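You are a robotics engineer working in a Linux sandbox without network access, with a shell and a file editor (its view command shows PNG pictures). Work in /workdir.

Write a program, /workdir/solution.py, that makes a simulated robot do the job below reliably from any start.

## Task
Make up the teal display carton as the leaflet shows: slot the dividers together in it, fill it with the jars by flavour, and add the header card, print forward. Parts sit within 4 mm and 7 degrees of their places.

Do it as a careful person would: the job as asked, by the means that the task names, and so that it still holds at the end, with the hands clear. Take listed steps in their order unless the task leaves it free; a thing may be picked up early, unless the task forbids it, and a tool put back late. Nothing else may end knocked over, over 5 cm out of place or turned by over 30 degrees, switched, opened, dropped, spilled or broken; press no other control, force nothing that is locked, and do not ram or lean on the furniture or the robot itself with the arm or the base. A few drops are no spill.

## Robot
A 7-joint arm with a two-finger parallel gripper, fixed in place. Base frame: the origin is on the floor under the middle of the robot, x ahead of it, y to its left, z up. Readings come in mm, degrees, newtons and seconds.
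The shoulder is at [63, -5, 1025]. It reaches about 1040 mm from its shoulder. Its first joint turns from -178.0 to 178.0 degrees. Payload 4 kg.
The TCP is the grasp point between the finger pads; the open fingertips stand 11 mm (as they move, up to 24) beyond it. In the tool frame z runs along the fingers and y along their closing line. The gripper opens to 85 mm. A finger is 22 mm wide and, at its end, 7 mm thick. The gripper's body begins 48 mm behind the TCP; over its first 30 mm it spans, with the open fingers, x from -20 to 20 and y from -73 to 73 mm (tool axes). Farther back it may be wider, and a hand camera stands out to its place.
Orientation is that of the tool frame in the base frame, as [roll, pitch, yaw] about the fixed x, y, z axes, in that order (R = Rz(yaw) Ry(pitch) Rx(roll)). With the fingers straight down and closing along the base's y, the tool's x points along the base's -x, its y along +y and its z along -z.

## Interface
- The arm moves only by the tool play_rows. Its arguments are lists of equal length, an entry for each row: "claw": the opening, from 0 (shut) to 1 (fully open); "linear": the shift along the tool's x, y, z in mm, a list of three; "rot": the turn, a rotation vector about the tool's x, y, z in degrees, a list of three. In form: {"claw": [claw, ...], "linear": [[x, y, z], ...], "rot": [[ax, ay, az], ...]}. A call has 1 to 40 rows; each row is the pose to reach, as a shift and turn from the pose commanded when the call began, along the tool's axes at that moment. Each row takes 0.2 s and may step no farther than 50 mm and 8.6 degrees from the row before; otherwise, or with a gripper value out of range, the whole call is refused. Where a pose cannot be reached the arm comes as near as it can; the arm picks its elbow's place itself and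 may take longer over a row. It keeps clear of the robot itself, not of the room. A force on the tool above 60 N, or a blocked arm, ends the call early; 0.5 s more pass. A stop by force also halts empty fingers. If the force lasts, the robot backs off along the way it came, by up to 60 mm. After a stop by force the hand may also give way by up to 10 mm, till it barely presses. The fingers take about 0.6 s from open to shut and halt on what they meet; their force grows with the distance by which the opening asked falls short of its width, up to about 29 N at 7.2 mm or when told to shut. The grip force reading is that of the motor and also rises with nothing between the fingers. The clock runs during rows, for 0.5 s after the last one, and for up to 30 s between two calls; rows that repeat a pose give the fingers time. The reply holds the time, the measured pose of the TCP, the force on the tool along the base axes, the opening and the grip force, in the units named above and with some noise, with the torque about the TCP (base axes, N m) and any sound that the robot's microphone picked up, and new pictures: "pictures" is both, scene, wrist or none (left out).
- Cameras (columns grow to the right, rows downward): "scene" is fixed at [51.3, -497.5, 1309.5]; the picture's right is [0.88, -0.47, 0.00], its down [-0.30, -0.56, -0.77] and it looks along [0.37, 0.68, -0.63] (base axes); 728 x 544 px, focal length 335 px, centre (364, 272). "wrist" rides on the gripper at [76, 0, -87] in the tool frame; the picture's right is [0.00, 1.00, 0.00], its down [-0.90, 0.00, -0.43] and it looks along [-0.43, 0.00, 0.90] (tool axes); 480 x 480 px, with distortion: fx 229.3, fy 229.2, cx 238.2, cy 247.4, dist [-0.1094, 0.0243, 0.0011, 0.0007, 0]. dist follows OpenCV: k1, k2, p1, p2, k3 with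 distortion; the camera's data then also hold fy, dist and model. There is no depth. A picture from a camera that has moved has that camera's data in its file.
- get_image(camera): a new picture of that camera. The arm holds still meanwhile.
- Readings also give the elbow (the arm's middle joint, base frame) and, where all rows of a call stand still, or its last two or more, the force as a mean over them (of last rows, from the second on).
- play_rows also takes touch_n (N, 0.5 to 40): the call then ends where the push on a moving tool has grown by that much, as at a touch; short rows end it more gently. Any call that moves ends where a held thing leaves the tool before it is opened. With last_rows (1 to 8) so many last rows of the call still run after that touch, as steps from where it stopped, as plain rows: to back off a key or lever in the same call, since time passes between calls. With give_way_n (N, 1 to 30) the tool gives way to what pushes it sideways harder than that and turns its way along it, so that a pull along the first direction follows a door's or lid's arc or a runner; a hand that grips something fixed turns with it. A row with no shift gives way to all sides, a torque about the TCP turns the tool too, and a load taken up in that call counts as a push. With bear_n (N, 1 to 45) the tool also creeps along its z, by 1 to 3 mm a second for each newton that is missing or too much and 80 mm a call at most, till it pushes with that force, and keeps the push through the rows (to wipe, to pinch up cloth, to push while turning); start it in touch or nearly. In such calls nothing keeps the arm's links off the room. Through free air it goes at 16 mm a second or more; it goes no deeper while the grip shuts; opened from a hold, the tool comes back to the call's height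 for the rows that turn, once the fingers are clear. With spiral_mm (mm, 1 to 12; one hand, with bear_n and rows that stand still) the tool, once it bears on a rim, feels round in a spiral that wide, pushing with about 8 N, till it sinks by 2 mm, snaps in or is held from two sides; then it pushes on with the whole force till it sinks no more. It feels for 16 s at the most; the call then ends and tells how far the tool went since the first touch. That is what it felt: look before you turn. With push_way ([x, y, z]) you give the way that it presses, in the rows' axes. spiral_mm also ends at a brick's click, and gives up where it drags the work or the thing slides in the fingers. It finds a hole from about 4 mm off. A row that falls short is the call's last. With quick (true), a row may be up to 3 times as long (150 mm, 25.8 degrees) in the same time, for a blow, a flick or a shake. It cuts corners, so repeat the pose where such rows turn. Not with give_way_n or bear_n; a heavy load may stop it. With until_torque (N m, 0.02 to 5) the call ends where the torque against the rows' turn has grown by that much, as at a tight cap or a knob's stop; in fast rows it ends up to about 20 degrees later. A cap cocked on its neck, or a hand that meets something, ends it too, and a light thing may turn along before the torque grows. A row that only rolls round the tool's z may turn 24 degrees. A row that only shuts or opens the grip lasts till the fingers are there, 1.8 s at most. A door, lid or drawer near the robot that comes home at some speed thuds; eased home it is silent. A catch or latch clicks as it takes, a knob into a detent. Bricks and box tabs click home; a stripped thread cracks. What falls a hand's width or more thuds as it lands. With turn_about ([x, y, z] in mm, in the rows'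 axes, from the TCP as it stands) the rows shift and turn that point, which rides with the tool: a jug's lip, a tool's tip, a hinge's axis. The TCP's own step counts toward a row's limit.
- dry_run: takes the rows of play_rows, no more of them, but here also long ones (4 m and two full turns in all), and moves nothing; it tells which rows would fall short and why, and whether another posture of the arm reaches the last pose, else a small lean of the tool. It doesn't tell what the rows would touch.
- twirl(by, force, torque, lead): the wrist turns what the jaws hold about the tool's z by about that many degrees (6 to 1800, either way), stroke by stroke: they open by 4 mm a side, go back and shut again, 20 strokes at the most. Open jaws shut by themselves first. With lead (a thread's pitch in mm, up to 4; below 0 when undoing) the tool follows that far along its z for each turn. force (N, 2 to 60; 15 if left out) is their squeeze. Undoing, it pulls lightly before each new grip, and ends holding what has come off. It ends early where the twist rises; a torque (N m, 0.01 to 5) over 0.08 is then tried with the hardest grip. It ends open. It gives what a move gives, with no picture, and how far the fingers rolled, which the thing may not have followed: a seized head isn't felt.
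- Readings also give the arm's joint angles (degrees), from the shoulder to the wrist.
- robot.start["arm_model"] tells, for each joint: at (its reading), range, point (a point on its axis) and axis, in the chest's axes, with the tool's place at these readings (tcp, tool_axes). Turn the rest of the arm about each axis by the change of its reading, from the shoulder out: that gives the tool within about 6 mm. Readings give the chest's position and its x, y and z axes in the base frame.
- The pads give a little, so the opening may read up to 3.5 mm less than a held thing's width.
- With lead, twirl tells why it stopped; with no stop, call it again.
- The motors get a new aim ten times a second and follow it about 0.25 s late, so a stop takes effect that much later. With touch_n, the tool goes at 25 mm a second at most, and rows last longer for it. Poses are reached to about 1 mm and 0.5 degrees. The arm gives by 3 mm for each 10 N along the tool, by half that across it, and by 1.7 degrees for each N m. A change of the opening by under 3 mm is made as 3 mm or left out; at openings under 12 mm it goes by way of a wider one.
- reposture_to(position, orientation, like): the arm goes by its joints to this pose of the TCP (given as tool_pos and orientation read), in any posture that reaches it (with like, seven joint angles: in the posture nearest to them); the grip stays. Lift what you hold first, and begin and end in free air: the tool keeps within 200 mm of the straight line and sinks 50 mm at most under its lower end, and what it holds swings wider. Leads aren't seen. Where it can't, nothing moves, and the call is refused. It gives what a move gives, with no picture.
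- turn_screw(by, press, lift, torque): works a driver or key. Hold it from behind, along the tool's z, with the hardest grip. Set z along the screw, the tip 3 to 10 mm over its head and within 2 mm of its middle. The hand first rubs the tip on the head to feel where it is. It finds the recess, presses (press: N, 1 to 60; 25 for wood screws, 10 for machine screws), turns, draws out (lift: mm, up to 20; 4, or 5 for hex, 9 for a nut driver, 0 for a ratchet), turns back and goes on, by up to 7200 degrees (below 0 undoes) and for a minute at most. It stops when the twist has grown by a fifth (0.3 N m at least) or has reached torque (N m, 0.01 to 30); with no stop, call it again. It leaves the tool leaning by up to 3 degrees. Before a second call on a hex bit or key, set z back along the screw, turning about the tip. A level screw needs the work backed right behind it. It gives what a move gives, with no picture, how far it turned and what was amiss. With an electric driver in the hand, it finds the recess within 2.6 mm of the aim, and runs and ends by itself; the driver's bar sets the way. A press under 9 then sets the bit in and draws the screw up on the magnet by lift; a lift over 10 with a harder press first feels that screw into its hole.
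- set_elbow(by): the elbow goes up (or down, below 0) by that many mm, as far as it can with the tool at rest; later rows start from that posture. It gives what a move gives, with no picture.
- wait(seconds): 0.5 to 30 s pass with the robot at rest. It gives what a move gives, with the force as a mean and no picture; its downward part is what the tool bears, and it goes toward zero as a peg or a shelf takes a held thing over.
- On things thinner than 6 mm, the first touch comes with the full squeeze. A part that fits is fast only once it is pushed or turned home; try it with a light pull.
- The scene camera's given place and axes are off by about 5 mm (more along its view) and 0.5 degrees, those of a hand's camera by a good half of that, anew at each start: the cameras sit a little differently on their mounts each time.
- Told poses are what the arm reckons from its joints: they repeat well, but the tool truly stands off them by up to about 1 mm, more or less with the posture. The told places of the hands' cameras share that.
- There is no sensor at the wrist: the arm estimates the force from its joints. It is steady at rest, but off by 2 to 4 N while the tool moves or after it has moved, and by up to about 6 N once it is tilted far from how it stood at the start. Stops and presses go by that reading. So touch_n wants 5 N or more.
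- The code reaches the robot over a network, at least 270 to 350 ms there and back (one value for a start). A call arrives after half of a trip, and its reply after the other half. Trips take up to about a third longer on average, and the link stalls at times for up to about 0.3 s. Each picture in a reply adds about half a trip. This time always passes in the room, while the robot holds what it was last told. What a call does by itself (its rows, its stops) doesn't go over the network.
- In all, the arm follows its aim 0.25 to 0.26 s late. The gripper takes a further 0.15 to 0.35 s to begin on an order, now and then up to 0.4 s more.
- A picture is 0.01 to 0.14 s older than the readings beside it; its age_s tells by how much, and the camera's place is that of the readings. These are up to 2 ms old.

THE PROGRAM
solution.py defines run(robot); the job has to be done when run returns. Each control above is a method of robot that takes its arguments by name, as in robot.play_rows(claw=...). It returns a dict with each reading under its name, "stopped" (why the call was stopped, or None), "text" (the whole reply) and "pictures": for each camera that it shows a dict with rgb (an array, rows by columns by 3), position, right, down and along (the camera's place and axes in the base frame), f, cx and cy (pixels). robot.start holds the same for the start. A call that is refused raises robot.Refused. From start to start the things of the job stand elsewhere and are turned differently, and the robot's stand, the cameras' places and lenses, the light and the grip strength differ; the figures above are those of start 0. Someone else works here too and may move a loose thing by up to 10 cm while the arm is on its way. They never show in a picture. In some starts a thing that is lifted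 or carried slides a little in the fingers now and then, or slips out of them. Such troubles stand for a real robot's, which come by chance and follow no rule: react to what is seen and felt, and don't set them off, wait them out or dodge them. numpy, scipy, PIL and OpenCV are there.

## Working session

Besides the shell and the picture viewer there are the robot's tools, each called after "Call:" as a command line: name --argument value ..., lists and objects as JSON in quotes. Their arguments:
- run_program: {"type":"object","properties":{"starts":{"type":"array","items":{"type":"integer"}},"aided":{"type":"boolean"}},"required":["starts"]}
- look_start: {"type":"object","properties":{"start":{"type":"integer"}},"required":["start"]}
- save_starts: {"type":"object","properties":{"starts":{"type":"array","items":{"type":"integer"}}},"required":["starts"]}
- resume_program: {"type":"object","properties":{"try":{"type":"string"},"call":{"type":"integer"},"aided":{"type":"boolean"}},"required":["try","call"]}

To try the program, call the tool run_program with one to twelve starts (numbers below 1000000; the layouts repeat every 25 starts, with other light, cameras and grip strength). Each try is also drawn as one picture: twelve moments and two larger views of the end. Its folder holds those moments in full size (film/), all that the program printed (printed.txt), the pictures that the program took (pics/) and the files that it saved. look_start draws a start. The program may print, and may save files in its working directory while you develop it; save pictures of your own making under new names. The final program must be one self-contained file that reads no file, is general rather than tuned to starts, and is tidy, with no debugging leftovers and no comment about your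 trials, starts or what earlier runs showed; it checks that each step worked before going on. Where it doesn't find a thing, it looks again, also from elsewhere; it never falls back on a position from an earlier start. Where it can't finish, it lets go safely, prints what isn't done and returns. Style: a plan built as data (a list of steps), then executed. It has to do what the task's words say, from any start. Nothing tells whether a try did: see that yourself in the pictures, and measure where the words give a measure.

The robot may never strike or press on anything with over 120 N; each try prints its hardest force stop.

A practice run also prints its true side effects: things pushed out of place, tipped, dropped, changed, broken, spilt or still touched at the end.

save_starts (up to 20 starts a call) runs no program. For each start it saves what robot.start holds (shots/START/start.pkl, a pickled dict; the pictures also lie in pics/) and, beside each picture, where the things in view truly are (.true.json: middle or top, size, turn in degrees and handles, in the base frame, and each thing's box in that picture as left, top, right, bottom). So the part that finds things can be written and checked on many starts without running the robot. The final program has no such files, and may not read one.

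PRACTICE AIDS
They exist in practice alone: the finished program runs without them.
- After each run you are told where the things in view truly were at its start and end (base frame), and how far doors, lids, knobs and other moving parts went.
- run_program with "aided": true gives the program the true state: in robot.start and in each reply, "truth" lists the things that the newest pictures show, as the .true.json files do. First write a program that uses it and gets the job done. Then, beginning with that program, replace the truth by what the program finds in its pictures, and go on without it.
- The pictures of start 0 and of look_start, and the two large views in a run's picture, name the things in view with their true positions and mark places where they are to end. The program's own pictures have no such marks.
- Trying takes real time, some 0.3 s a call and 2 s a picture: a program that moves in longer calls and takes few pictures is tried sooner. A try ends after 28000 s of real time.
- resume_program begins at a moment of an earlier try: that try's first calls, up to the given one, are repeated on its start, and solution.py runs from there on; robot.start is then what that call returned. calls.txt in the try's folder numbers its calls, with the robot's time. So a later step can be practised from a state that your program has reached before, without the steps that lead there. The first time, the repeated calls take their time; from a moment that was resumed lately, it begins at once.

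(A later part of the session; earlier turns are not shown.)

```bash
cd /workdir; cat src/e_planning.py src/f_looking.py; cat src/z_debug.py
```

```text
# ----------------------------------------------------------------- planning

CARD_OPENING, JAR_OPENING, STRAY_OPENING, JAR_RELEASE = 15.0, 70.0, 62.0, 58.0
ENTRY = CARTON[2] - CARTON_FLOOR    # a part is so far above its seat when it meets the rim
HOVER = 22.0                        # the room left under what is carried
SAG = 10.0                          # and more in case it has slid in the fingers


def outline(part):
    """Points on the edges of a part, in the frame of what holds it."""
    wide, deep, tall = part.size
    if part.kind in CARDS:
        return apply(part.seat, box_points((-wide / 2, -deep / 2, 0), (wide / 2, deep / 2, tall), 4))
    return apply(part.seat, np.vstack([heading(np.arange(0, 360, 12)) * wide / 2 + Z * z for z in (0, 25, 50, tall)]))


def plan_route(arm, goal, points, bench, step):
    """Poses that take the hand up, across and down to a goal, clear of a jar wherever one may have been put."""
    solids, floor = bench.solids(), bench.table + JAR[2]

    def room(hands):
        return clearance(np.vstack([apply(hand, points) for hand in hands]), solids)

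    def through(corners, *pace):
        return [arm.within_reach(hand) for a, b in zip(corners, corners[1:]) for hand in arm.line(a, b, *pace)]

    ends = (arm.aim, goal)
    turn, tight = gap(*ends)[1], min(room([goal]), HOVER) - 1.5
    lowest = min(origin(end)[2] for end in ends)
    if np.linalg.norm((origin(goal) - origin(arm.aim))[:2]) > 30 or turn > 20:
        lowest = max(lowest, floor + HOVER - min((points @ end[2, :3]).min() for end in ends))
    for height in lowest + np.arange(0, 300, 15):
        over = [arm.within_reach(raised(end, max(0, height - origin(end)[2]))) for end in ends]
        if room(over) < HOVER - 1 or room([goal] + through([goal, over[1]], 10, 4)) < tight:
            continue
        direct = over[:1] + arm.line(*over, 10, 4)
        middle = direct[len(direct) // 2]
        inward = -heading(arm.azimuth(origin(middle))) * np.clip(220 - arm.spare_reach(middle), 0, 100) / 100
        for detour in (60, 130) if turn > 45 else (0, 60, 130):
            corners = [over[0], arm.within_reach(pose(inward * detour) @ middle), over[1]]
            if room(over + through(corners, 12, 4)) >= HOVER - 1:
                legs = [through(leg, step) for leg in ([ends[0], over[0]], corners, [over[1], goal])]
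                return [hand for leg in legs for hand in leg + leg[-1:]]
    raise Setback("no clear way for the hand")


def crowding(room, least):
    """A cost that grows as the room falls toward the least that will do, and is infinite below."""
    return np.inf if room < least else max(0, least + 6 - room) ** 2 / 6


@dataclass(order=True)
class Grip:
    """A way to move a part: the hand's frame in the part's, and the frame in which the part ends."""
    cost: float
    hand: np.ndarray = field(default=None, compare=False)
    seat: np.ndarray = field(default=None, compare=False)


def hand_cost(arm, hand, lift, points, solids, least):
    """How awkward and how crowded it is to work at a pose and to rise from it."""
    outward = max(0, hand[:3, 2] @ heading(arm.azimuth(origin(hand))))
    cost = max(arm.strain(hand), arm.strain(raised(hand, lift))) + 15 * outward
    return cost + crowding(clearance(apply(hand, points), solids), least) if np.isfinite(cost) else cost


def card_grips(arm, bench, card):
    """The grips by which a card can be drawn out of the block."""
    length, _, tall = card.size
    frame, solids, points = bench.block @ upright(card.seat), bench.solids(card), hand_points(CARD_OPENING)
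    depth = 22 if card.kind == "header" else 15
    grips = []
    for along, yaw, tilt in itertools.product(np.linspace(-0.3, 0.3, 7) * length, (0, 180), range(-28, 50, 7)):
        grip = pose((along, 0, tall - depth), yaw, tilt) @ pose(Z * 12)
        cost = abs(along) / 15 + (tilt / 25) ** 2 + hand_cost(arm, frame @ grip, 45, points, solids, 2)
        grips.append(Grip(cost, grip))
    return sorted(grip for grip in grips if np.isfinite(grip.cost))


def card_placing(arm, holder, seats, grips, solids):
    """The best of the grips for setting a card into one of the seats of a holder."""
    points, best = hand_points(CARD_OPENING), Grip(np.inf)
    for grip, seat in itertools.product(grips, seats):
        if grip.cost < best.cost:
            cost = grip.cost + hand_cost(arm, holder @ seat @ grip.hand, 95, points, solids, 2)
            best = min(best, Grip(cost, grip.hand, seat))
    return best


def seats_of(goal):
    """A divider may go in either way round; the header may not."""
    return [goal.seat] if goal.kind == "header" else [goal.seat, goal.seat @ pose(yaw=180)]


def best_heading(arm, foot, grip, yaws, opening, solids, least):
    """The cost and the yaw of the best way to hold a jar that stands at foot."""
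    points = hand_points(opening)
    solids = [solid for solid in solids if solid.distance(origin(foot) + Z * 20) < 170]
    return min((hand_cost(arm, foot @ pose(yaw=yaw) @ grip, JAR[2] + HOVER, points, solids, least), yaw) for yaw in yaws)


def jar_hold(tilt):
    return pose(Z * (JAR[2] - 13), tilt=tilt) @ pose(Z * 8)


def jar_placing(arm, bench, goal, hold):
    """The cost and the turn of the best way to set a held jar into its cell."""
    yaws = np.arange(0, 360, 7.5) - yaw_of(hold)
    return best_heading(arm, bench.carton @ goal.seat, hold, yaws, JAR_RELEASE, bench.solids(goal), -1.5)


def jar_grip(arm, bench, jar, goal, opening):
    grips = []
    for tilt in (12, 18, 24, 30, 36):
        hold = jar_hold(tilt)
        cost, yaw = best_heading(arm, jar.seat, hold, np.arange(0, 360, 10), opening, bench.solids(jar), (opening - 60) / 3)
        grips.append(Grip(cost + jar_placing(arm, bench, goal, hold)[0] + tilt / 12, pose(yaw=yaw) @ hold))
    return min(grips)


def rescue_grip(arm, bench, jar, least):
    """The best way to take up a stray jar and stand it on a free spot, or else to lay it there for another grip."""
    table = Solid(raised(bench.carton, -50), (3000, 3000, 50))
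    solids, points = bench.solids(jar), hand_points(STRAY_OPENING)
    spots = sorted(bench.spots, key=lambda spot: -room_at(origin(spot) + Z * 20, solids))[:3]
    grips = []
    for height, yaw, tilt in itertools.product((26, 42, 58, 72), range(0, 360, 12), range(-150, 151, 15)):
        grip = pose(Z * height, yaw, tilt) @ pose(Z * 8)
        hand = jar.seat @ grip
        level, shallow = hand[2, 2] > 0.6 and abs(hand[2, 1]) < 0.22, jar.solid().distance(apply(hand, Z * 22)) > -5
        if level and shallow and clearance(apply(hand, points), [table, jar.solid()]) > 4:
            cost = hand_cost(arm, hand, JAR[2], points, solids, least) + 3 * abs(hand[2, 1]) + abs(height - 45) / 15
            grips.append(Grip(cost + 4 * (1 - hand[2, 2]), grip, pose(yaw=-yaw)))
    best = Grip(np.inf)
    for grip in sorted(grips):
        side = -np.sign(angles(grip.seat @ grip.hand)[1])
        lying = pose(Z * JAR[0] / 2, tilt=90 * side) @ pose(-Z * JAR[2] / 2)
        for (effort, attitude), spot, yaw in itertools.product(((0, pose()), (14, lying)), spots, range(0, 360, 20)):
            seat = spot @ pose(yaw=yaw) @ attitude @ grip.seat
            hand = seat @ grip.hand
            cost = grip.cost + effort + 4 * (1 - hand[2, 2])
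            if cost < best.cost and hand[2, 2] > 0.2 and clearance(apply(hand, points), [table]) > 12:
                cost += hand_cost(arm, hand, JAR[2] + HOVER, points, solids, 4)
                best = min(best, Grip(cost + crowding(clearance(outline(Part(jar.kind, seat)), solids), 4), grip.hand, seat))
    return best


def carton_draw(arm, bench):
    """The least pull of the carton toward the robot after which the header can be put in."""
    grips, inward = card_grips(arm, bench, bench.card("header")), -heading(arm.azimuth(origin(bench.carton)))
    costs = [(card_placing(arm, pose(inward * pull) @ bench.carton, [HEADER.seat], grips, []).cost
              + (6 + pull / 30 if pull else 0), pull) for pull in range(0, 161, 20)]
    return inward * min(costs)[1]


def block_path(block, pull, turn):
    """The frames of the block as it is drawn toward its front and turned on the way."""
    return list(itertools.accumulate([block] + [pose((0, -pull / 12, 0), turn / 12)] * 12, np.matmul))


def block_draw(arm, bench):
    """The least pull and turn of the block after which the header can be taken out of it."""
    others = replace(bench, block=None).solids()
    points = np.vstack([outline(card) for card in bench.stock] + [box_points((-50, -100, 0), (50, 100, 22), 5)])
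    least, best = min(8, clearance(apply(bench.block, points), others) - 1), (np.inf, 0, 0)
    draws = [(pull, turn) for pull in (0, 14, 26, 38) for turn in (0, -7, 7, -14, 14, -21, 21) if abs(turn) <= pull]
    for pull, turn in draws:
        effort = 5 + pull / 20 + abs(turn) / 10 if pull else 0
        path = block_path(bench.block, pull, turn)
        if effort < best[0] and clearance(np.vstack([apply(frame, points) for frame in path[::3]]), others) >= least:
            grips = card_grips(arm, replace(bench, block=path[-1]), bench.card("header"))
            best = min(best, (effort + card_placing(arm, path[-1], SPARE_SLOTS, grips, []).cost, pull, turn))
    return best[1:]


# ------------------------------------------------------------------ looking

# Wide views, as: turn from the carton's azimuth, distance short of the carton, tilt of the hand.
LOOKOUTS = ((0, 170, 35), (30, 170, 35), (-3, 290, 4), (-22, 170, 35), (-30, 300, 6),
            (25, 260, 8), (42, 110, 35), (18, 60, 40), (-14, 60, 35))
# Close views of the carton, as: turn of the hand from its azimuth, slant of the line of sight.
CARTON_VIEWS = ((70, 18), (70, -12), (0, -8), (-70, -12), (-70, 18))


class Scout:
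    """Takes the hand about the bench and keeps track of the things on it."""

    def __init__(self, robot):
        self.robot, self.arm, self.bench = robot, Arm(robot), Bench()
        self.held = None    # the part in the fingers, with its frame in the hand's
        self.cast = 0.0     # how far the light shifts the hues of the lids

    def route(self, goal):
        arm = self.arm
        points = [hand_points(max(arm.opening, arm.claw))]
        if self.held:
            points += [outline(self.held), outline(self.held) - SAG * arm.aim[2, :3]]
        return plan_route(arm, goal, np.vstack(points), self.bench, 30 if self.held else 42)

    def withdraw(self):
        """Takes the empty hand high up and the arm back to its ready posture."""
        arm = self.arm
        arm.play(self.route(arm.within_reach(raised(arm.aim, max(self.bench.table + 330 - origin(arm.aim)[2], 0)))))
        arm.face(arm.azimuth(origin(arm.aim)))

    def travel(self, goal, look=False):
        arm = self.arm
        if not self.held and arm.contorted():
            self.withdraw()
        elif not self.held:
            arm.raise_elbow()
        arrived = arm.play(self.route(goal), look)
        self.check_hold()
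        if not arrived:
            raise Setback("the hand did not get where it should")
        return arm.view

    def check_hold(self):
        arm = self.arm
        if self.held and (arm.opening < max(self.held.size[1] - 10, 1.0) or "left the tool" in str(arm.reply["stopped"])):
            name, self.held = self.held.name, None
            raise Setback(f"the {name} has slipped out of the fingers")

    def in_the_way(self, without=None):
        """The solids that may hide something from the hand's camera."""
        tall = [solid for solid in self.bench.parts(without) if solid.size[2] > CARTON[2]]
        return tall + ([self.held.solid(self.arm.hand)] if self.held else [])

    def lookout(self, near, turn, short, tilt):
        arm = self.arm
        azimuth, distance = arm.azimuth(near) + turn, np.linalg.norm((near - arm.shoulder)[:2])
        place = arm.shoulder * (1, 1, 0) + heading(azimuth) * max(distance - short, 320) + Z * (self.bench.table + 350)
        return self.travel(arm.within_reach(pose(place, azimuth, tilt)), look=True)

    def inspect(self, target, yaws, slants, distance):
        """A close view of a target from the easiest of the given directions; earlier ones are preferred."""
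        arm, solids, points = self.arm, self.bench.solids(), hand_points(self.arm.claw)
        hands = [arm.within_reach(arm.viewpoint(target, yaw, slant, distance + more))
                 for more in (0, 40, 90) for slant in slants for yaw in yaws]
        costs = [arm.strain(hand) + crowding(clearance(apply(hand, points), solids), 8) + 4 * k / len(hands)
                 for k, hand in enumerate(hands)]
        return self.travel(hands[int(np.argmin(costs))], look=True)

    def spot_carton(self):
        """Roughly where the carton is, from the fixed camera or else from a look round."""
        near = spot_carton(View(self.robot.get_image(camera="scene")["pictures"]["scene"]))
        for azimuth in (0, -50, -100, 50, 100, 150):
            if near is None:
                self.arm.face(azimuth)
                near = spot_carton(self.lookout(self.arm.shoulder + heading(azimuth) * 600, 0, 170, 35))
        if near is None:
            raise Setback("the carton is not in sight")
        return near

    def note_carton(self, view, near):
        """Finds the carton in a view, turned as nearly as it can be as before.  Tells whether it did."""
        bench = self.bench
        found = search_carton(view, near * (1, 1, 0), bench.table)
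        if found is not None and bench.carton is not None:
            found = found @ pose(yaw=90 * round((yaw_of(bench.carton) - yaw_of(found)) / 90))
        fit = max((fit_carton(view, guess, [part.solid(guess) for part in bench.contents if part.size[2] > CARTON[2]],
                              rise=5.0 if bench.carton is None else 0.01)
                   for guess in (bench.carton, found) if guess is not None), default=Fit(0))
        dbg('note_carton', fit.frame, fit.share)  #dbg
        if fit.share > 0.5:
            bench.carton = fit.frame
        return fit.share > 0.5

    def relocate_carton(self, near):
        """Finds the carton in a wide view, which it returns."""
        for lookout in LOOKOUTS:
            if self.note_carton(self.lookout(near, *lookout), near):
                return self.arm.view
        raise Setback("the carton is not in sight")

    def measure_carton(self):
        """Finds the empty carton and its front, and how the hand's camera sits on its mount."""
        arm, bench = self.arm, self.bench
        near = self.spot_carton() if bench.carton is None else origin(bench.carton)
        arm.face(arm.azimuth(near))
        arm.claw = 0.0
        views = [self.relocate_carton(near)]
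        rim = apply(bench.carton, Z * CARTON[2])
        for turn, slant in CARTON_VIEWS:
            hand = arm.viewpoint(rim, arm.azimuth(rim) + turn, slant, 255)
            views.append(self.travel(arm.within_reach(hand), look=True))
        carton, lead = face_carton(views[1:], calibrate(views, bench.carton)[1])
        correction, carton, agreed = calibrate(views, carton)
        dbg('calibrated', origin(correction), turn_of(correction), carton, lead, agreed)  #dbg
        if lead < 0.2 or agreed[1:].min() < 0.5:
            raise Setback("the views of the carton disagree")
        arm.correction, bench.carton = correction, carton

    def note_block(self, views):
        """Finds the block where it was, or else anywhere near the carton.  Tells whether it did."""
        bench, fits = self.bench, [Fit(0)]
        yaws = np.arange(0, 360, 3) if bench.block is None else yaw_of(bench.block) + np.arange(-60, 61, 3)
        for guess in (bench.block, search_block(views, origin(bench.carton), bench.table, bench.stock, yaws)):
            if guess is not None:
                nearest_first = sorted(views, key=lambda view: np.linalg.norm(view.eye - origin(guess)))
                block, _, agreed = fit_block(nearest_first, guess, bench.stock, [])
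                fits.append(Fit(agreed.mean(), block))
        dbg('note_block', max(fits).frame, *[fit.share for fit in fits])  #dbg
        if max(fits).share > 0.4:
            bench.block = max(fits).frame
        return max(fits).share > 0.4

    def note_jars(self, views):
        """Notes the upright jars that the views show and that are still to be packed."""
        bench = self.bench
        filled = [part.solid(bench.carton) for part in bench.contents if part.kind in COLUMNS]
        lids = [(place, hue) for score, place, hue, saturation
                in search_lids(views, origin(bench.carton), 600, bench.table + JAR[2])
                if score > 0.43 and saturation > 0.12 and flavour_of(hue)]
        self.cast = colour_cast([hue for _, hue in lids]) if lids else self.cast
        lids = [(place, flavour_of(hue - self.cast)) for place, hue in lids if clearance(place[None], filled) > 0]
        dbg('note_jars', self.cast, *[f'{str(f)[0]} {p[:2].round()}' for p, f in lids])  #dbg
        bench.jars, bench.strays = [], []
        for place, flavour in lids:
            if flavour in bench.missing():
                jar = Part(flavour, pose(place - Z * JAR[2]))
                (bench.strays if bench.on_carton(jar) else bench.jars).append(jar)

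    def note_strays(self, views):
        """Searches the views for the missing jars in any attitude."""
        bench = self.bench
        for flavour in bench.missing():
            fit = JarSearch(views, LID_HUES[flavour] + self.cast).best(origin(bench.carton), 520, bench.table, bench.solids())
            dbg('note_strays', flavour, fit.share, fit.frame @ pose(Z * 42))  #dbg
            if fit.share > (0.4 if len(views) < len(LOOKOUTS) else 0.3):
                bench.strays.append(Part(flavour, fit.frame))

    def survey(self):
        """Looks over the bench, from one place after another, until all the things are found."""
        bench = self.bench
        self.arm.claw = 0.0
        views, block_seen = [self.relocate_carton(origin(bench.carton))], not bench.stock
        for lookout in LOOKOUTS[1:]:
            views.append(self.lookout(origin(bench.carton), *lookout))
            if len(views) >= 3:
                block_seen = block_seen or self.note_block(views)
                self.note_jars(views)
                if len(views) >= 5:
                    self.note_strays(views)
                if block_seen and not bench.missing():
                    bench.spots = bench.spots or [jar.seat for jar in bench.jars]
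                    return
        raise Setback("some jars are not in sight" if block_seen else "the cards are not in sight")

    def sight_stray(self, jar):
        """Brings a stray jar's frame up to date from two close views."""
        arm, bench = self.arm, self.bench
        arm.claw = 0.0
        views = [self.inspect(jar.middle, arm.azimuth(jar.middle) + side * np.array([70, 45, 20]), (20, 8), 240) for side in (1, -1)]
        fit = JarSearch(views, LID_HUES[jar.kind] + self.cast).best(jar.middle, 40, bench.table, bench.solids(jar))
        dbg('sight_stray', fit.share, fit.frame @ pose(Z * 42))  #dbg
        if fit.share < 0.42:
            raise Setback(f"the fallen {jar.name} is not where it was")
        jar.seat = fit.frame

    def sight_carton(self):
        """The carton's frame, brought up to date from the latest picture."""
        bench = self.bench
        view, solids = self.arm.view, self.in_the_way()
        stayed = fit_carton(view, bench.carton, solids, (2.5, 2))
        moved = max(fit_carton(view, bench.carton @ pose(shift), solids) for shift in (0 * X, 7 * X, -7 * X, 7 * Y, -7 * Y))
        fit = moved if moved.share > stayed.share + 0.08 else stayed
        dbg('sight_carton', fit.frame, 'moved', inverse(bench.carton) @ fit.frame, fit.share)  #dbg
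        if fit.share < (0.35 if fit is stayed else 0.5):
            raise Setback("the carton is not where it was")
        bench.carton = fit.frame
        return fit.frame

    def sight_block(self, views, card):
        """Brings the block and its cards up to date from close views of one of them."""
        bench = self.bench
        block, seats, agreed = fit_block(views, bench.block, bench.stock, replace(bench, block=None).solids())
        dbg('sight_block', block, 'moved', inverse(bench.block) @ block, agreed, np.array([s[0, 3] for s in seats]), np.array([angles(s)[2] for s in seats]))  #dbg
        if agreed.mean() < 0.45 or agreed[bench.stock.index(card)] < 0.3:
            raise Setback(f"the {card.name} is not where it was")
        bench.block = block
        for part, seat, share in zip(bench.stock, seats, agreed):
            if share > 0.45:
                part.seat = seat

    def lid_shift(self, view, jar, holder):
        """How far a close view shows a standing jar's lid from where it should be; None if it is not there."""
        top = apply(holder @ jar.seat, Z * JAR[2])
        lids = [place for _, place, hue, saturation in search_lids([view], top, 60, top[2])
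                if np.linalg.norm(place - top) < 10 and (saturation < 0.4 or abs(hue - self.cast - LID_HUES[jar.kind]) < 14)]
        seen, agreed = fit_lid(view, lids[0]) if lids else (top, 0.0)
        dbg('lid_shift', jar.kind, seen - top, agreed)  #dbg
        return (seen - top) * (1, 1, 0) if agreed > 0.5 else None

    def shown_packed(self, part):
        """Whether the latest picture shows a part in its place in the carton."""
        view, carton = self.arm.view, self.bench.carton
        if part.kind in COLUMNS:
            shift = self.lid_shift(view, part, carton)
            return shift is not None and np.linalg.norm(shift) < 5
        if part.kind == "header":
            return print_shown(view, carton @ part.seat)
        return fit_card(view, part.solid(carton), self.in_the_way()).share > 0.4

    def not_packed(self, parts):
        """Those of the parts that no view from above, of up to three, shows in their places in the carton."""
        arm, bench = self.arm, self.bench
        arm.claw = 0.0
        middle = apply(bench.carton, Z * CARTON[2])
        for turns, slants in (((0, 45, -45), (0, -8)), ((80, 55), (-4, 6)), ((-80, -55), (6, -4))):
            if parts and self.note_carton(self.inspect(middle, arm.azimuth(middle) + np.array(turns), slants, 280), middle):
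                parts = [part for part in parts if not self.shown_packed(part)]
        return parts

    def check_display(self):
        """Checks the jars and the header; the dividers, checked as they went in, are hidden between the jars."""
        amiss = self.not_packed([part for part in self.bench.contents if part.size[2] > CARTON[2]])
        if amiss:
            raise Setback("not seen in its place: " + ", ".join(part.name for part in amiss))



import pickle, time, traceback, builtins
np.set_printoptions(suppress=True, precision=2, linewidth=250)
_LOG = [None]
def _fmt(x):
    if isinstance(x, np.ndarray) and x.shape == (4, 4):
        return '<' + ' '.join(f'{v:.1f}' for v in origin(x)) + '|' + ' '.join(f'{v:.1f}' for v in angles(x)) + '>'
    if isinstance(x, np.ndarray) and x.ndim == 1:
        return '[' + ' '.join(f'{v:.2f}'.rstrip('0').rstrip('.') for v in x) + ']'
    if isinstance(x, (float, np.floating)):
        return f'{x:.2f}'
    return str(x)
def dbg(*a):
    if _LOG[0]: builtins.print(*map(_fmt, a), file=_LOG[0])
def print(*a, **k):
    dbg('PRINT', *a); builtins.print(*a, **k)
class Recorder:
    def __init__(s, robot):
        s._r = robot; s.start = robot.start; s.Refused = robot.Refused; s.n = 0; s.seen = {}; s.last = robot.start; s.drops = 0; s.rng = np.random.default_rng(int(time.time() * 1000) + int(robot.start['tool_pos'][0] * 1000) % 9973)
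        s.replay = type(robot).__name__ == 'Replay'
        if not s.replay:
            _LOG[0] = open('log.txt', 'w', buffering=1)
            s.f = open('replies.pkl', 'wb'); s.save('start', {}, robot.start)
        s.truth(robot.start)
    def save(s, name, kw, r):
        if s.replay: return
        r = dict(r)
        r['pictures'] = {c: dict(p, rgb=cv2.imencode('.png', np.asarray(p['rgb']))[1]) for c, p in (r.get('pictures') or {}).items()}
        pickle.dump((name, kw, r), s.f); s.f.flush()
    def truth(s, r):
        t = r.get('truth') or []
        if isinstance(t, dict): t = t.get('things', [])
        for x in t:
            key = (x['name'], tuple(x.get('centre', ())), x.get('yaw'), x.get('tilt'))
            if key not in s.seen and any(w in x['name'] for w in ('jar', 'strip', 'header', 'carton')):
                s.seen[key] = 1; dbg('      TRUE', *key)
    def inject(s, kw):
        n = len(kw['claw']); op = s.last['opening']
        p = DROP['jar'] if 45 < op < 53 else DROP['card'] if 1 < op < 5 else 0
        if kw['claw'][0] == 0 and 'touch_n' not in kw and n > 10 and s.drops < DROP['most'] and s.rng.random() < p:
            k = int(s.rng.integers(*DROP['rows'](n))); m = min(n, k + 7); s.drops += 1
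            dbg('INJECT', k, n)
            r = dict(s._r.play_rows(claw=[0] * k + [(op + 14) / 85] * (m - k), linear=kw['linear'][:m], rot=kw['rot'][:m], pictures='wrist'))
            r['stopped'] = 'the held thing left the tool'
            return r
        return s._r.play_rows(**kw)
    def __getattr__(s, name):
        f = getattr(s._r, name)
        def call(**kw):
            r = s.inject(kw) if name == 'play_rows' and not s.replay else f(**kw)
            s.last = r if 'opening' in r else s.last; s.n += 1; s.save(name, kw, r)
            if 'tool_pos' in r:
                dbg(f'  #{s.n}', name[:5], len(kw.get('claw', ())), 'T' * ('touch_n' in kw) + 'P' * bool(r.get('pictures')), f"t{r['time']:.0f}", np.array(r['tool_pos']), 'F', np.array(r['wrist_force']), 'op', r['opening'],
                    'q', np.round(r['joint angles']), (r['stopped'] or '')[:70], r.get('sound') or '')
            else:
                dbg(f'  #{s.n}', name, 'P')
            s.truth(r)
            return r
        return call
```

```bash
cd /workdir; cat src/c_vision.py
```

```text
# ------------------------------------------------------------------- vision

class View:
    """A picture with its camera.  The opening is given for the hand's camera only."""

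    def __init__(self, picture, opening=None, correction=np.eye(4)):
        self.rgb = np.asarray(picture["rgb"], np.float32)
        self.focal = np.array([picture["f"], picture.get("fy", picture["f"])])
        self.centre = np.array([picture["cx"], picture["cy"]])
        self.distortion = np.array(picture.get("dist", np.zeros(5)), float)
        self.told = pose(picture["position"])
        axes = np.column_stack([picture["right"], picture["down"], picture["along"]])
        self.told[:3, :3] = Rotation.from_matrix(axes).as_matrix()
        self.frame = self.told @ correction
        self.opening = opening

    @property
    def eye(self):
        return origin(self.frame)

    def project(self, points):
        local = (points - self.eye) @ self.frame[:3, :3]
        x, y = (np.clip(local[..., k] / np.maximum(local[..., 2], 1e-3), -4, 4) for k in (0, 1))
        k1, k2, p1, p2, k3 = self.distortion
        r = x * x + y * y
        gain = 1 + r * (k1 + r * (k2 + r * k3))
        bent = [x * gain + 2 * p1 * x * y + p2 * (r + 2 * x * x), y * gain + 2 * p2 * x * y + p1 * (r + 2 * y * y)]
        return np.stack(bent, -1) * self.focal + self.centre

    def shows(self, pixels):
        """Which pixels are in the picture and clear of the gripper."""
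        rows, columns = self.rgb.shape[:2]
        inside = ((pixels > 5) & (pixels < (columns - 6, rows - 6))).all(-1)
        if self.opening is None:
            return inside
        x, y = np.moveaxis((pixels - self.centre) / self.focal, -1, 0)
        off_finger = np.maximum(np.abs(np.abs(x) - (self.opening / 2 + 4) / 122) - 0.11, 0)
        return inside & (y < np.minimum(0.06 + 1.5 * off_finger, 0.2 + 0.3 * off_finger))

    def colours(self, pixels):
        flat = pixels.reshape(len(pixels), -1, 2).astype(np.float32)
        found = cv2.remap(self.rgb, flat, None, cv2.INTER_LINEAR, borderMode=cv2.BORDER_REPLICATE)
        return found.reshape(pixels.shape[:-1] + (3,))

    def measure(self, points, quality):
        """A quality of the colour seen at each point; NaN where it is out of sight."""
        pixels = self.project(points)
        return np.where(self.shows(pixels), quality(self.colours(pixels)), np.nan)

    def hidden(self, points, solids, margin=0.0):
        rays = points[:, None] + unit(self.eye - points)[:, None] * np.arange(3, 200, 2.5)[:, None]
        covered = np.zeros(len(points), bool)
        for solid in solids:
            covered |= solid.distance(rays).min(1) < margin
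        return covered


def ramp(value, low, high):
    return np.clip((value - low) / (high - low), 0, 1)


def hsv(rgb):
    flat = cv2.cvtColor(np.asarray(rgb, np.float32).reshape(-1, 1, 3) / 255, cv2.COLOR_RGB2HSV)
    return np.moveaxis(flat.reshape(np.shape(rgb)), -1, 0)


def teal(rgb):
    hue, saturation, value = hsv(rgb)
    return ramp(np.abs(hue - 180), 30, 20) * ramp(saturation, 0.2, 0.4) * ramp(value, 0.03, 0.08)


def yellow(rgb):
    hue, saturation, value = hsv(rgb)
    return ramp(np.abs(hue - 64), 20, 13) * ramp(saturation, 0.35, 0.55) * ramp(value, 0.1, 0.2)


def white(rgb):
    _, saturation, value = hsv(rgb)
    return ramp(saturation, 0.3, 0.15) * ramp(value, 0.2, 0.4)


def mean_seen(values, missing=0.0):
    """The mean over the first axis that leaves out NaN."""
    count = np.isfinite(values).sum(0)
    return np.where(count > 0, np.nansum(values, 0) / np.maximum(count, 1), missing)


class Chart:
    """A square grid over the table, on which patterns are searched for."""

    def __init__(self, middle, span, step):
        ticks = np.arange(-span, span + step, step)
        self.step = step
        self.points = np.stack(np.meshgrid(middle[0] + ticks, middle[1] + ticks, [0.0], indexing="ij"), -1)[:, :, 0]

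    def layer(self, views, quality, height, shift=0.0):
        return np.array([view.measure(self.points + Z * height + shift, quality) for view in views], np.float32)

    def shifted(self, layer, offset):
        shift = np.float32([[1, 0, -offset[1] / self.step], [0, 1, -offset[0] / self.step]])
        return cv2.warpAffine(layer, shift, layer.shape[::-1])

    def search(self, probes, yaws):
        """The best score, place and yaw for probes given as (layer, points, weight)."""
        best = (-np.inf, None, None)
        probes = [(np.float32(layer * weight / len(points)), points) for layer, points, weight in probes]
        for yaw in yaws:
            right, back = heading(yaw), heading(yaw + 90)
            score = sum(self.shifted(layer, x * right + y * back) for layer, points in probes for x, y in points)
            if score.max() > best[0]:
                best = (score.max(), self.points[np.unravel_index(score.argmax(), score.shape)], yaw)
        return best


# How red, green and blue change when an edge is crossed in its outward direction.
DARKER, LIGHTER, LESS_RED, LESS_TEAL = (-0.33, -0.33, -0.33), (0.33, 0.33, 0.33), (-1, 0, 0), (0, -0.4, -0.6)
OFF_TEAL, OFF_WHITE, OFF_YELLOW = (0.8, -0.2, -0.2), (0.8, 0.0, -0.8), (0.0, -0.3, 0.8)


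def edge(start, end, outward, change, count):
    """Samples of a straight edge, as rows of point, half stretch, outward direction and change of colour."""
    start, run = np.array(start, float), np.subtract(end, start)
    points = start + (np.arange(count)[:, None] + 0.5) / count * run
    stretch = unit(run) * min(3.0, 0.4 * np.linalg.norm(run) / count)
    return np.hstack([points, np.tile(np.concatenate([stretch, outward, change]), (count, 1))])


def peak(slope, offsets, reach):
    """Where each row of slopes peaks within reach, and how high."""
    rows = np.arange(len(slope))
    top = np.where(np.abs(offsets) <= reach, slope, -np.inf).argmax(1)
    before, at, after = (slope[rows, top + k] for k in (-1, 0, 1))
    shift = np.clip(0.5 * (before - after) / np.minimum(before - 2 * at + after, -1e-6), -1, 1)
    return offsets[top] + shift * (offsets[1] - offsets[0]), np.where((at >= before) & (at >= after), at, 0)


class Trace:
    """The places where a view shows the sampled edges of a thing, within reach pixels of where they should be."""

    def __init__(self, view, frame, edges, reach):
        points = apply(frame, edges[:, :3])
        pixels = view.project(points)
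        along = view.project(points + edges[:, 3:6] @ frame[:3, :3].T) - pixels
        outward = view.project(points + edges[:, 6:9] @ frame[:3, :3].T) - pixels
        normals = unit(along[:, ::-1] * (1, -1))
        normals *= np.sign((normals * outward).sum(1, keepdims=True))
        offsets = np.arange(-reach - 2, reach + 2.1, 0.25)
        grid = (pixels[:, None, None] + offsets[:, None, None] * normals[:, None, None]
                + np.linspace(-1, 1, 5)[:, None] * along[:, None, None])
        profiles = (view.colours(grid).mean(2) * edges[:, None, 9:]).sum(-1)
        found, strength = peak(4 * gaussian_filter1d(profiles, 2.0, order=1), offsets, reach)
        shown = view.shows(pixels)
        good = shown & (strength > 4)
        self.view, self.expected = view, shown.sum()
        self.points, self.normals = edges[good, :3], normals[good]
        self.pixels = (pixels + found[:, None] * normals)[good]

    def misses(self, frame):
        return ((self.view.project(apply(frame, self.points)) - self.pixels) * self.normals).sum(1)


def fit_edges(sights, place, spread, reaches):
    """Fits parameters, which start at zero, so that edges lie where the views show them.

    A sight is a view with edge samples; place(parameters) gives a frame for each.
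    Returns the parameters and, for each sight, how many samples agree and how many should.
    """
    values = np.zeros(len(spread))
    for reach in reaches:
        traces = [Trace(view, frame, edges, reach) for (view, edges), frame in zip(sights, place(values))]

        def misses(trial):
            found = np.concatenate([trace.misses(frame) for trace, frame in zip(traces, place(trial))])
            soft = reach / 5
            return np.concatenate([np.sign(found) * soft * np.sqrt(np.log1p((found / soft) ** 2)), trial / spread])

        values = least_squares(misses, values, x_scale=spread, max_nfev=25).x
    agreed = [(np.abs(trace.misses(frame)) < 0.9).sum() for trace, frame in zip(traces, place(values))]
    return values, np.array(agreed), np.array([trace.expected for trace in traces])


@dataclass(order=True)
class Fit:
    """A frame found in pictures, and the share of the thing's edges that agree with it."""
    share: float
    frame: np.ndarray = field(default=None, compare=False)


def in_sight(view, frame, edges, solids, margin=0.0):
    """The edge samples that no solid hides; the first is kept so that there always is one."""
    keep = ~view.hidden(apply(frame, edges[:, :3]), solids, margin)
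    keep[0] = True
    return edges[keep]


def spot_carton(view):
    """Roughly where a view shows a teal patch of the carton's size within the arm's reach."""
    chart = Chart((0, 0), 1150, 10)
    patch = mean_seen(chart.layer([view], teal, TABLE + CARTON[2] / 2))
    distance = np.linalg.norm(chart.points, axis=-1)
    inside = list(itertools.product((-60, -30, 0, 30, 60), repeat=2))
    around = 190 * heading(np.arange(0, 360, 20))[:, :2]
    score, place, _ = chart.search([(patch * (distance > 200) * (distance < 1000), inside, 1), (patch, around, -1)], [0])
    return place if score > 0.3 else None


def search_carton(view, near, table):
    """The carton's frame, up to quarter turns, from its outline."""
    chart = Chart(near, 270, 3)
    rim, foot = (chart.layer([view], teal, height)[0] for height in (table + CARTON[2], table))

    def square(half):
        return [p for s in (-half, half) for t in np.linspace(-85, 85, 7) for p in ((s, t), (t, s))]

    probes = [(np.nan_to_num(rim - 0.4), square(89), 1), (np.nan_to_num(0.4 - np.fmin(rim, foot)), square(97), 1)]
    score, place, yaw = chart.search(probes, np.arange(0, 90, 2))
    return pose(place + Z * table, yaw) if score > 0.3 else None


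def carton_edges(eye):
    """The edges of the carton's rim, for an eye given in the carton's frame."""
    (wide, deep), top = np.array(CARTON[:2]) / 2, CARTON[2]
    found = []
    for s in (-1, 1):
        found.append(edge((s * wide, 4 - deep, top), (s * wide, deep - 4, top), s * X,
                          OFF_TEAL if s * eye[0] < wide else DARKER, 24))
        found.append(edge((4 - wide, s * deep, top), (wide - 4, s * deep, top), s * Y,
                          OFF_TEAL if s * eye[1] < deep else DARKER, 24))
        slot = HEADER_Y + s * SLOT / 2
        found.append(edge((-76, slot, top), (76, slot, top), -s * Y, DARKER, 12))
        for k in (-1, 0, 1):
            x, y = k * CELL, GRID_Y + k * CELL
            found.append(edge((s * INSIDE, y - 22, top), (s * INSIDE, y + 22, top), -s * X, DARKER, 3))
            found.append(edge((x - 22, GRID_Y + s * INSIDE, top), (x + 22, GRID_Y + s * INSIDE, top), -s * Y, DARKER, 3))
        for row, side in itertools.product((-1, 1), repeat=2):
            y = GRID_Y + (row * CELL + side * SLOT) / 2
            found.append(edge((s * (INSIDE + 1.5), y, top), (s * (INSIDE + 5), y, top), -side * Y, LESS_TEAL, 2))
    return np.vstack(found)


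def carton_sight(view, carton, solids=()):
    return view, in_sight(view, carton, carton_edges(apply(inverse(carton), view.eye)), solids, 3.0)


def fit_carton(view, carton, solids, reaches=(8, 4, 2), rise=0.01):
    """The share of the carton's edges that agree with a view, and its frame refined in that view."""
    def place(v):
        return [carton @ pose(v[:3], v[3])]

    spread = np.array([reaches[0], reaches[0], rise, reaches[0] / 2])
    values, agreed, expected = fit_edges([carton_sight(view, carton, solids)], place, spread, reaches)
    dbg('fit_carton', values, agreed, expected)  #dbg
    return Fit(agreed[0] / max(expected[0], 16), place(values)[0])


def face_carton(views, carton):
    """The quarter turn of a frame that puts the header's slot at the back, and by how much it stands out."""
    scores = []
    for quarter in range(4):
        frame, dips = carton @ pose(yaw=90 * quarter), []
        lines = apply(frame, [[(x, y, CARTON[2]) for y in np.arange(80, 92.1, 0.5)] for x in np.arange(-72, 73, 6)])
        for view in views:
            light = view.measure(lines, lambda rgb: rgb[..., 1] + 5)
            light = light[np.isfinite(light).all(1)]
            walls = np.minimum(light[:, :9].max(1), light[:, 16:22].max(1))
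            dips.extend(1 - light[:, 9:16].min(1) / walls)
        scores.append(np.median(dips) if len(dips) > 5 else 0.0)
    return carton @ pose(yaw=90 * int(np.argmax(scores))), np.diff(np.sort(scores))[-1]


def calibrate(views, carton):
    """How the hand's camera truly sits on its mount, and the carton's frame, from views of the empty carton."""
    def place(v):
        for view in views:
            view.frame = view.told @ twist(v[4:7], v[7:])
        return [carton @ pose(v[:3], v[3])] * len(views)

    sights = [carton_sight(view, carton) for view in views]
    values, agreed, expected = fit_edges(sights, place, np.array([10, 10, 5, 5, 4, 4, 6, 0.5, 0.5, 0.5]), (9, 5, 3, 2))
    return twist(values[4:7], values[7:]), place(values)[0], agreed / np.maximum(expected, 40)


def search_block(views, near, table, stock, yaws):
    """Roughly the frame of the block, from the header's print and the white dividers in it."""
    chart = Chart(near, 520, 5)

    def common(quality, height):
        """Where views agree on a colour; a card that one of them shows edge on is but a thin line."""
        layers = np.nan_to_num([chart.layer(views, quality, table + height, shift) for shift in 2.2 * heading(np.arange(0, 360, 72))])
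        best, second = np.sort(layers.max(0), 0)[:-3:-1]
        return best * (0.3 + 0.7 * second)

    def along(kind, places, back=0.0):
        return [origin(card.seat)[:2] + (x, back) for card in stock if card.kind == kind for x in places]

    face, ends = (-70, -45, -15, 15, 45, 70), (-95, 95)
    print_, band, strips = common(yellow, 108), common(teal, 126), common(white, 52)
    probes = [(print_, along("header", face, -4), 1.5), (print_, along("header", ends), -0.5),
              (band, along("header", face, -5), 1.0), (band, along("header", ends), -0.5),
              (strips, along("white", face), 1.0), (strips, along("white", ends), -0.5),
              (strips, along("brown", face), -0.5)]
    score, place, yaw = chart.search([probe for probe in probes if probe[1]], yaws)
    return pose(place + Z * table, yaw) if score > 0.7 else None


def card_edges(kind, eye):
    """The top and the ends of an upright card, for an eye given in the card's frame."""
    length, thick, top = CARDS[kind]
    front = np.sign(eye[1]) or 1.0
    found = []
    for s in (-1, 1):
        found.append(edge((6 - length / 2, s * thick / 2, top), (length / 2 - 6, s * thick / 2, top), s * Y, DARKER, 14))
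        x, y = s * length / 2, thick / 2 * (front if s * eye[0] < length / 2 else -front)
        if abs(eye[1]) < 0.12 * (eye[2] - top):
            continue
        if kind == "header":
            found.append(edge((x, y, 20), (x, y, 105), s * X, OFF_YELLOW, 8))
            found.append(edge((x, y, 115), (x, y, top - 5), s * X, OFF_TEAL, 4))
        else:
            found.append(edge((x, y, 15), (x, y, top - 5), s * X, OFF_WHITE if kind == "white" else LIGHTER, 5))
    return np.vstack(found)


def fit_card(view, card, solids=()):
    """How well a view shows the top edge of an upright card, and how that edge is shifted sideways and turned."""
    length, thick, top = card.size
    change = DARKER if card.size == CARDS["header"] else LESS_RED
    edges = np.vstack([edge((10 - length / 2, s * thick / 2, top), (length / 2 - 10, s * thick / 2, top),
                            s * Y, change, 50) for s in (-1, 1)])
    (shift, turn), agreed, expected = fit_edges([(view, in_sight(view, card.frame, edges, solids))],
                                                lambda v: [card.frame @ pose(Y * v[0], v[1])], np.array([2.0, 0.5]), (4, 2))
    dbg('fit_card', shift, turn, agreed, expected)  #dbg
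    return Fit(agreed[0] / max(expected[0], 16), pose(Y * shift, turn))


def print_shown(view, header):
    """Whether a view shows the yellow print on the front of the header."""
    points = apply(header, [(x, -1.5, z) for x in range(-70, 71, 10) for z in (92, 98, 104)])
    return mean_seen(view.measure(points, yellow)) > 0.3


def search_lean(view, block, seat):
    """The header's frame in the block, leant so that the white top edge and the teal band under it are met."""
    def score(trial):
        def seen(quality, y, z):
            points = apply(block @ trial, [(x, y, z) for x in range(-70, 71, 5)])
            return mean_seen(view.measure(points, quality))
        return seen(white, 0, top) + seen(teal, -1.5, top - 5) - seen(teal, 4, top)

    top = CARDS["header"][2]
    if not view.shows(view.project(apply(block @ upright(seat), [(0, -16, top), (0, 16, top)]))).all():
        return seat
    return max((leaning(upright(seat), lean) for lean in np.arange(-6, 6.1, 0.25)), key=score)


def fit_block(views, block, cards, solids):
    """The block's frame, the frames of its cards and the share of each card's edges that agree.

    Each card may slide along its slot and lean in it.
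    """
    starts = [search_lean(views[0], block, card.seat) if card.kind == "header" else upright(card.seat) for card in cards]

    def seats(v):
        return [leaning(seat @ pose(X * slide), lean) for seat, (slide, lean) in zip(starts, v[3:].reshape(-1, 2))]

    def base(v):
        return block @ pose((v[0], v[1], 0), v[2])

    bodies = [Solid(block @ seat, card.size) for card, seat in zip(cards, starts)]
    sights = [(view, in_sight(view, body.frame, card_edges(card.kind, apply(inverse(body.frame), view.eye)),
                              [other for other in bodies if other is not body] + list(solids), 1.0))
              for view in views for card, body in zip(cards, bodies)]
    spread = np.array([4, 4, 3] + [v for card in cards for v in ((2.0, 3.0) if card.kind == "header" else (0.7, 0.6))])
    values, agreed, expected = fit_edges(sights, lambda v: [base(v) @ seat for seat in seats(v)] * len(views),
                                         spread, (5, 3, 2))
    agreed, expected = (count.reshape(len(views), -1).sum(0) for count in (agreed, expected))
    return base(values), seats(values), agreed / np.maximum(expected, 8)


def flavour_of(hue):
    flavour = min(LID_HUES, key=lambda name: abs(LID_HUES[name] - hue))
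    return flavour if abs(LID_HUES[flavour] - hue) < 30 else None


def colour_cast(hues):
    """By how much the light shifts the hues of the lids."""
    misses = np.subtract.outer(hues, list(LID_HUES.values()))
    return min(range(-10, 11), key=lambda cast: np.minimum(np.abs(misses - cast).min(1), 8).sum() + abs(cast) / 20)


def search_lids(views, near, span, height):
    """Round, evenly coloured lids at a height, as (score, place, hue, saturation), the clearest first."""
    chart = Chart(near, span, 2)
    spokes = heading(np.arange(0, 360, 11.25))
    disc = cv2.getStructuringElement(cv2.MORPH_ELLIPSE, (19, 19)).astype(np.float32)
    disc /= disc.sum()
    scores, colours = [], []
    for view in views:
        pixels = view.project(chart.points + Z * height)
        flat = cv2.GaussianBlur(view.colours(pixels), (0, 0), 0.7)
        dx, dy = np.gradient(flat, axis=(0, 1))
        steep = np.sqrt((dx * dx + dy * dy).sum(-1))
        ring = 0
        for spoke in spokes[:len(spokes) // 2]:
            across = ((dx * spoke[0] + dy * spoke[1]) ** 2).sum(-1) / (steep ** 2 + 25)
            ring = ring + sum(chart.shifted(np.float32(across), s * spoke * LID_RADIUS) for s in (-1, 1))
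        rough = cv2.filter2D(np.float32(steep ** 2 / (steep ** 2 + 50)), -1, disc)
        whole = cv2.blur(np.float32(view.shows(pixels)), (25, 25)) > 0.85
        scores.append(np.where(whole, ring / len(spokes) - rough, np.nan))
        colours.append(np.where(whole[..., None], cv2.filter2D(flat, -1, disc), np.nan))
    slack = [np.where(np.isfinite(one), maximum_filter(np.nan_to_num(one), 3), np.nan) for one in scores]
    score, colour = mean_seen(np.array(slack)) + 0.05 * mean_seen(np.array(scores)), mean_seen(np.array(colours))
    peaks = np.argwhere((score == maximum_filter(score, 31)) & (score > 0.3))
    lids = [(score[i, j], chart.points[i, j] + Z * height, *hsv(colour[i, j])[:2]) for i, j in peaks if colour[i, j].max() > 50]
    return sorted(lids, key=lambda lid: -lid[0])


def fit_lid(view, middle):
    """The middle of a lid's top refined in one view, and the share of its rim that agrees."""
    def rim(v):
        return view.project(middle + (v[0], v[1], 0) + heading(np.arange(0, 360, 6.0)) * (LID_RADIUS + v[2]))

    values = np.zeros(3)
    for reach in (5, 3, 2):
        pixels = rim(values)
        normals = unit(rim(values + Z) - pixels)
        offsets = np.arange(-reach - 3, reach + 2.1, 0.25)
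        grid = (pixels[:, None, None] + offsets[:, None, None] * normals[:, None, None]
                + np.linspace(-1.5, 1.5, 4)[:, None] * (normals[:, ::-1] * (1, -1))[:, None, None])
        profiles = view.colours(grid).mean(2)
        unlike = np.linalg.norm(profiles - profiles[:, :6].mean(1, keepdims=True), axis=-1)
        found, strength = peak(4 * gaussian_filter1d(70 * np.tanh(unlike / 70), 2.0, order=1), offsets, reach)
        shown = view.shows(pixels)
        good, seen = shown & (strength > 5), pixels + found[:, None] * normals

        def misses(trial):
            return np.concatenate([((rim(trial) - seen) * normals).sum(1)[good], trial / (10, 10, 0.3)])

        values = least_squares(misses, values, loss="soft_l1", f_scale=0.5).x
    return middle + (values[0], values[1], 0), (np.abs(misses(values)[:-3]) < 1.3).sum() / max(shown.sum(), 25)


def shades(rgb, hue):
    """How pale each pixel is, and how strongly it has a hue."""
    seen, saturation, value = hsv(rgb)
    unlike_white = (rgb[..., :2].max(-1) - rgb[..., ::2].min(-1)) / (255 * value + 1)
    tint = saturation * ramp(np.abs(seen - hue), 7 + hue / 6, hue / 7)
    return np.dstack([ramp(unlike_white, 0.5, 0) * ramp(value, 0.12, 0.35), tint * ramp(value, 0.1, 0.25)])


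def jar_edges():
    """Samples of the edges of a jar whose x axis is turned to the eye.

    The rows hold a point (from the jar's middle), the way that it faces, the way across the edge,
    and how the two shades fall that way.
    """
    pale, tint, half = np.array([1.0, 0.0]), np.array([0.0, 1.5]), JAR[2] / 2
    front, rows = heading(np.linspace(-65, 65, 7)), []
    for z, across in ((12.5, -Z), (27, Z), (68, -Z)):
        rows += [(LID_RADIUS * out + Z * (z - half), out, across, fall) for out in front for fall in (tint, -pale)]
    for z, fall in ((6, pale), (20, tint), (34, pale), (47, pale), (60, pale), (73, tint), (79, tint)):
        rows += [(LID_RADIUS * out + Z * (z - half), X, out, fall) for out in (Y, -Y)]
    for end, fall, radius in ((-Z, pale, LID_RADIUS - 1), (Z, tint, LID_RADIUS)):
        rows += [(half * end - radius * out, 2 * end, 0.7 * (end - out), fall) for out in front]
        rows += [(half * end + radius * out, 0.7 * out - end, end, fall) for out in front]
    return map(np.array, zip(*rows))


class JarSearch:
    """Finds a jar in any attitude by its white and coloured bands."""

    def __init__(self, views, hue):
        self.views = views
        self.shades = [shades(cv2.GaussianBlur(view.rgb, (0, 0), 0.7), hue) for view in views]
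        self.points, self.normals, self.across, self.falls = jar_edges()

    def places(self, near, span, table, solids):
        """The free places around which the views show most of both white and the colour."""
        places = np.vstack([Chart(near, span, 8).points.reshape(-1, 3) + Z * (table + z) for z in range(25, 120, 10)])
        mixed = []
        for view, shade in zip(self.views, self.shades):
            pixels = view.project(places)
            column, row = np.int32(pixels.clip(0, np.subtract(shade.shape[1::-1], 1))).T
            borders = cv2.blur(ramp(-(shade - cv2.blur(shade, (9, 9))).prod(-1), 0, 0.02), (35, 35))
            mixed.append(np.where(view.shows(pixels), np.minimum(borders[row, column], 0.2), np.nan))
        score = np.nansum(mixed, 0) / (np.isfinite(mixed).sum(0) + 1)
        return places[np.argsort(-score * (room_at(places, solids) > 15))[:2000]]

    def likeness(self, middles, axes, reach):
        """How clearly the views show the edges of jars, from samples so far to either side of them."""
        total = count = 0
        for view, shade in zip(self.views, self.shades):
            sight = unit(view.eye - middles)
            side = unit(np.cross(axes, sight))
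            bases = np.stack([np.cross(side, axes), side, axes], 1)
            pixels = [view.project(middles[:, None] + (self.points + s * reach * self.across) @ bases) for s in (-1, 1)]
            inner, outer = (cv2.remap(shade, np.float32(one), None, cv2.INTER_LINEAR) for one in pixels)
            facing = np.maximum(np.einsum("nij,nj->ni", bases, sight) @ self.normals.T, 0) * view.shows(pixels[0])
            total += (facing * np.tanh(3 * ((inner - outer) * self.falls).sum(-1))).sum(1)
            count += facing.sum(1)
        return total / (count + 15)

    def best(self, near, span, table, solids):
        """The best match clear of the solids, found by mutation and selection."""
        def score(reach):
            return self.likeness(middles, axes, reach) * (room_at(middles, solids) > 15) * (middles[:, 2] > table + 20)

        random = np.random.default_rng(len(self.views))
        middles, axes = random.choice(self.places(near, span, table, solids), 20000), unit(random.normal(size=(20000, 3)))
        for spread, reach, kept in np.geomspace((7, 7, 400), (0.4, 2.5, 10), 15):
            chosen = np.resize(np.argsort(-score(reach))[:int(kept)], 2000)
            middles = middles[chosen] + random.normal(0, spread, (2000, 3))
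            axes = unit(axes[chosen] + random.normal(0, spread / 30, (2000, 3)))
            middles[-200:] += 12 * axes[-200:]      # end for end, the bands look much the same
            axes[-200:] *= -1
        share, middle, axis = max(zip(score(2.5), middles, axes), key=lambda found: found[0])
        return Fit(share, pose(middle, bearing(-axis), np.degrees(np.arccos(axis[2]))) @ pose(-Z * JAR[2] / 2))
```

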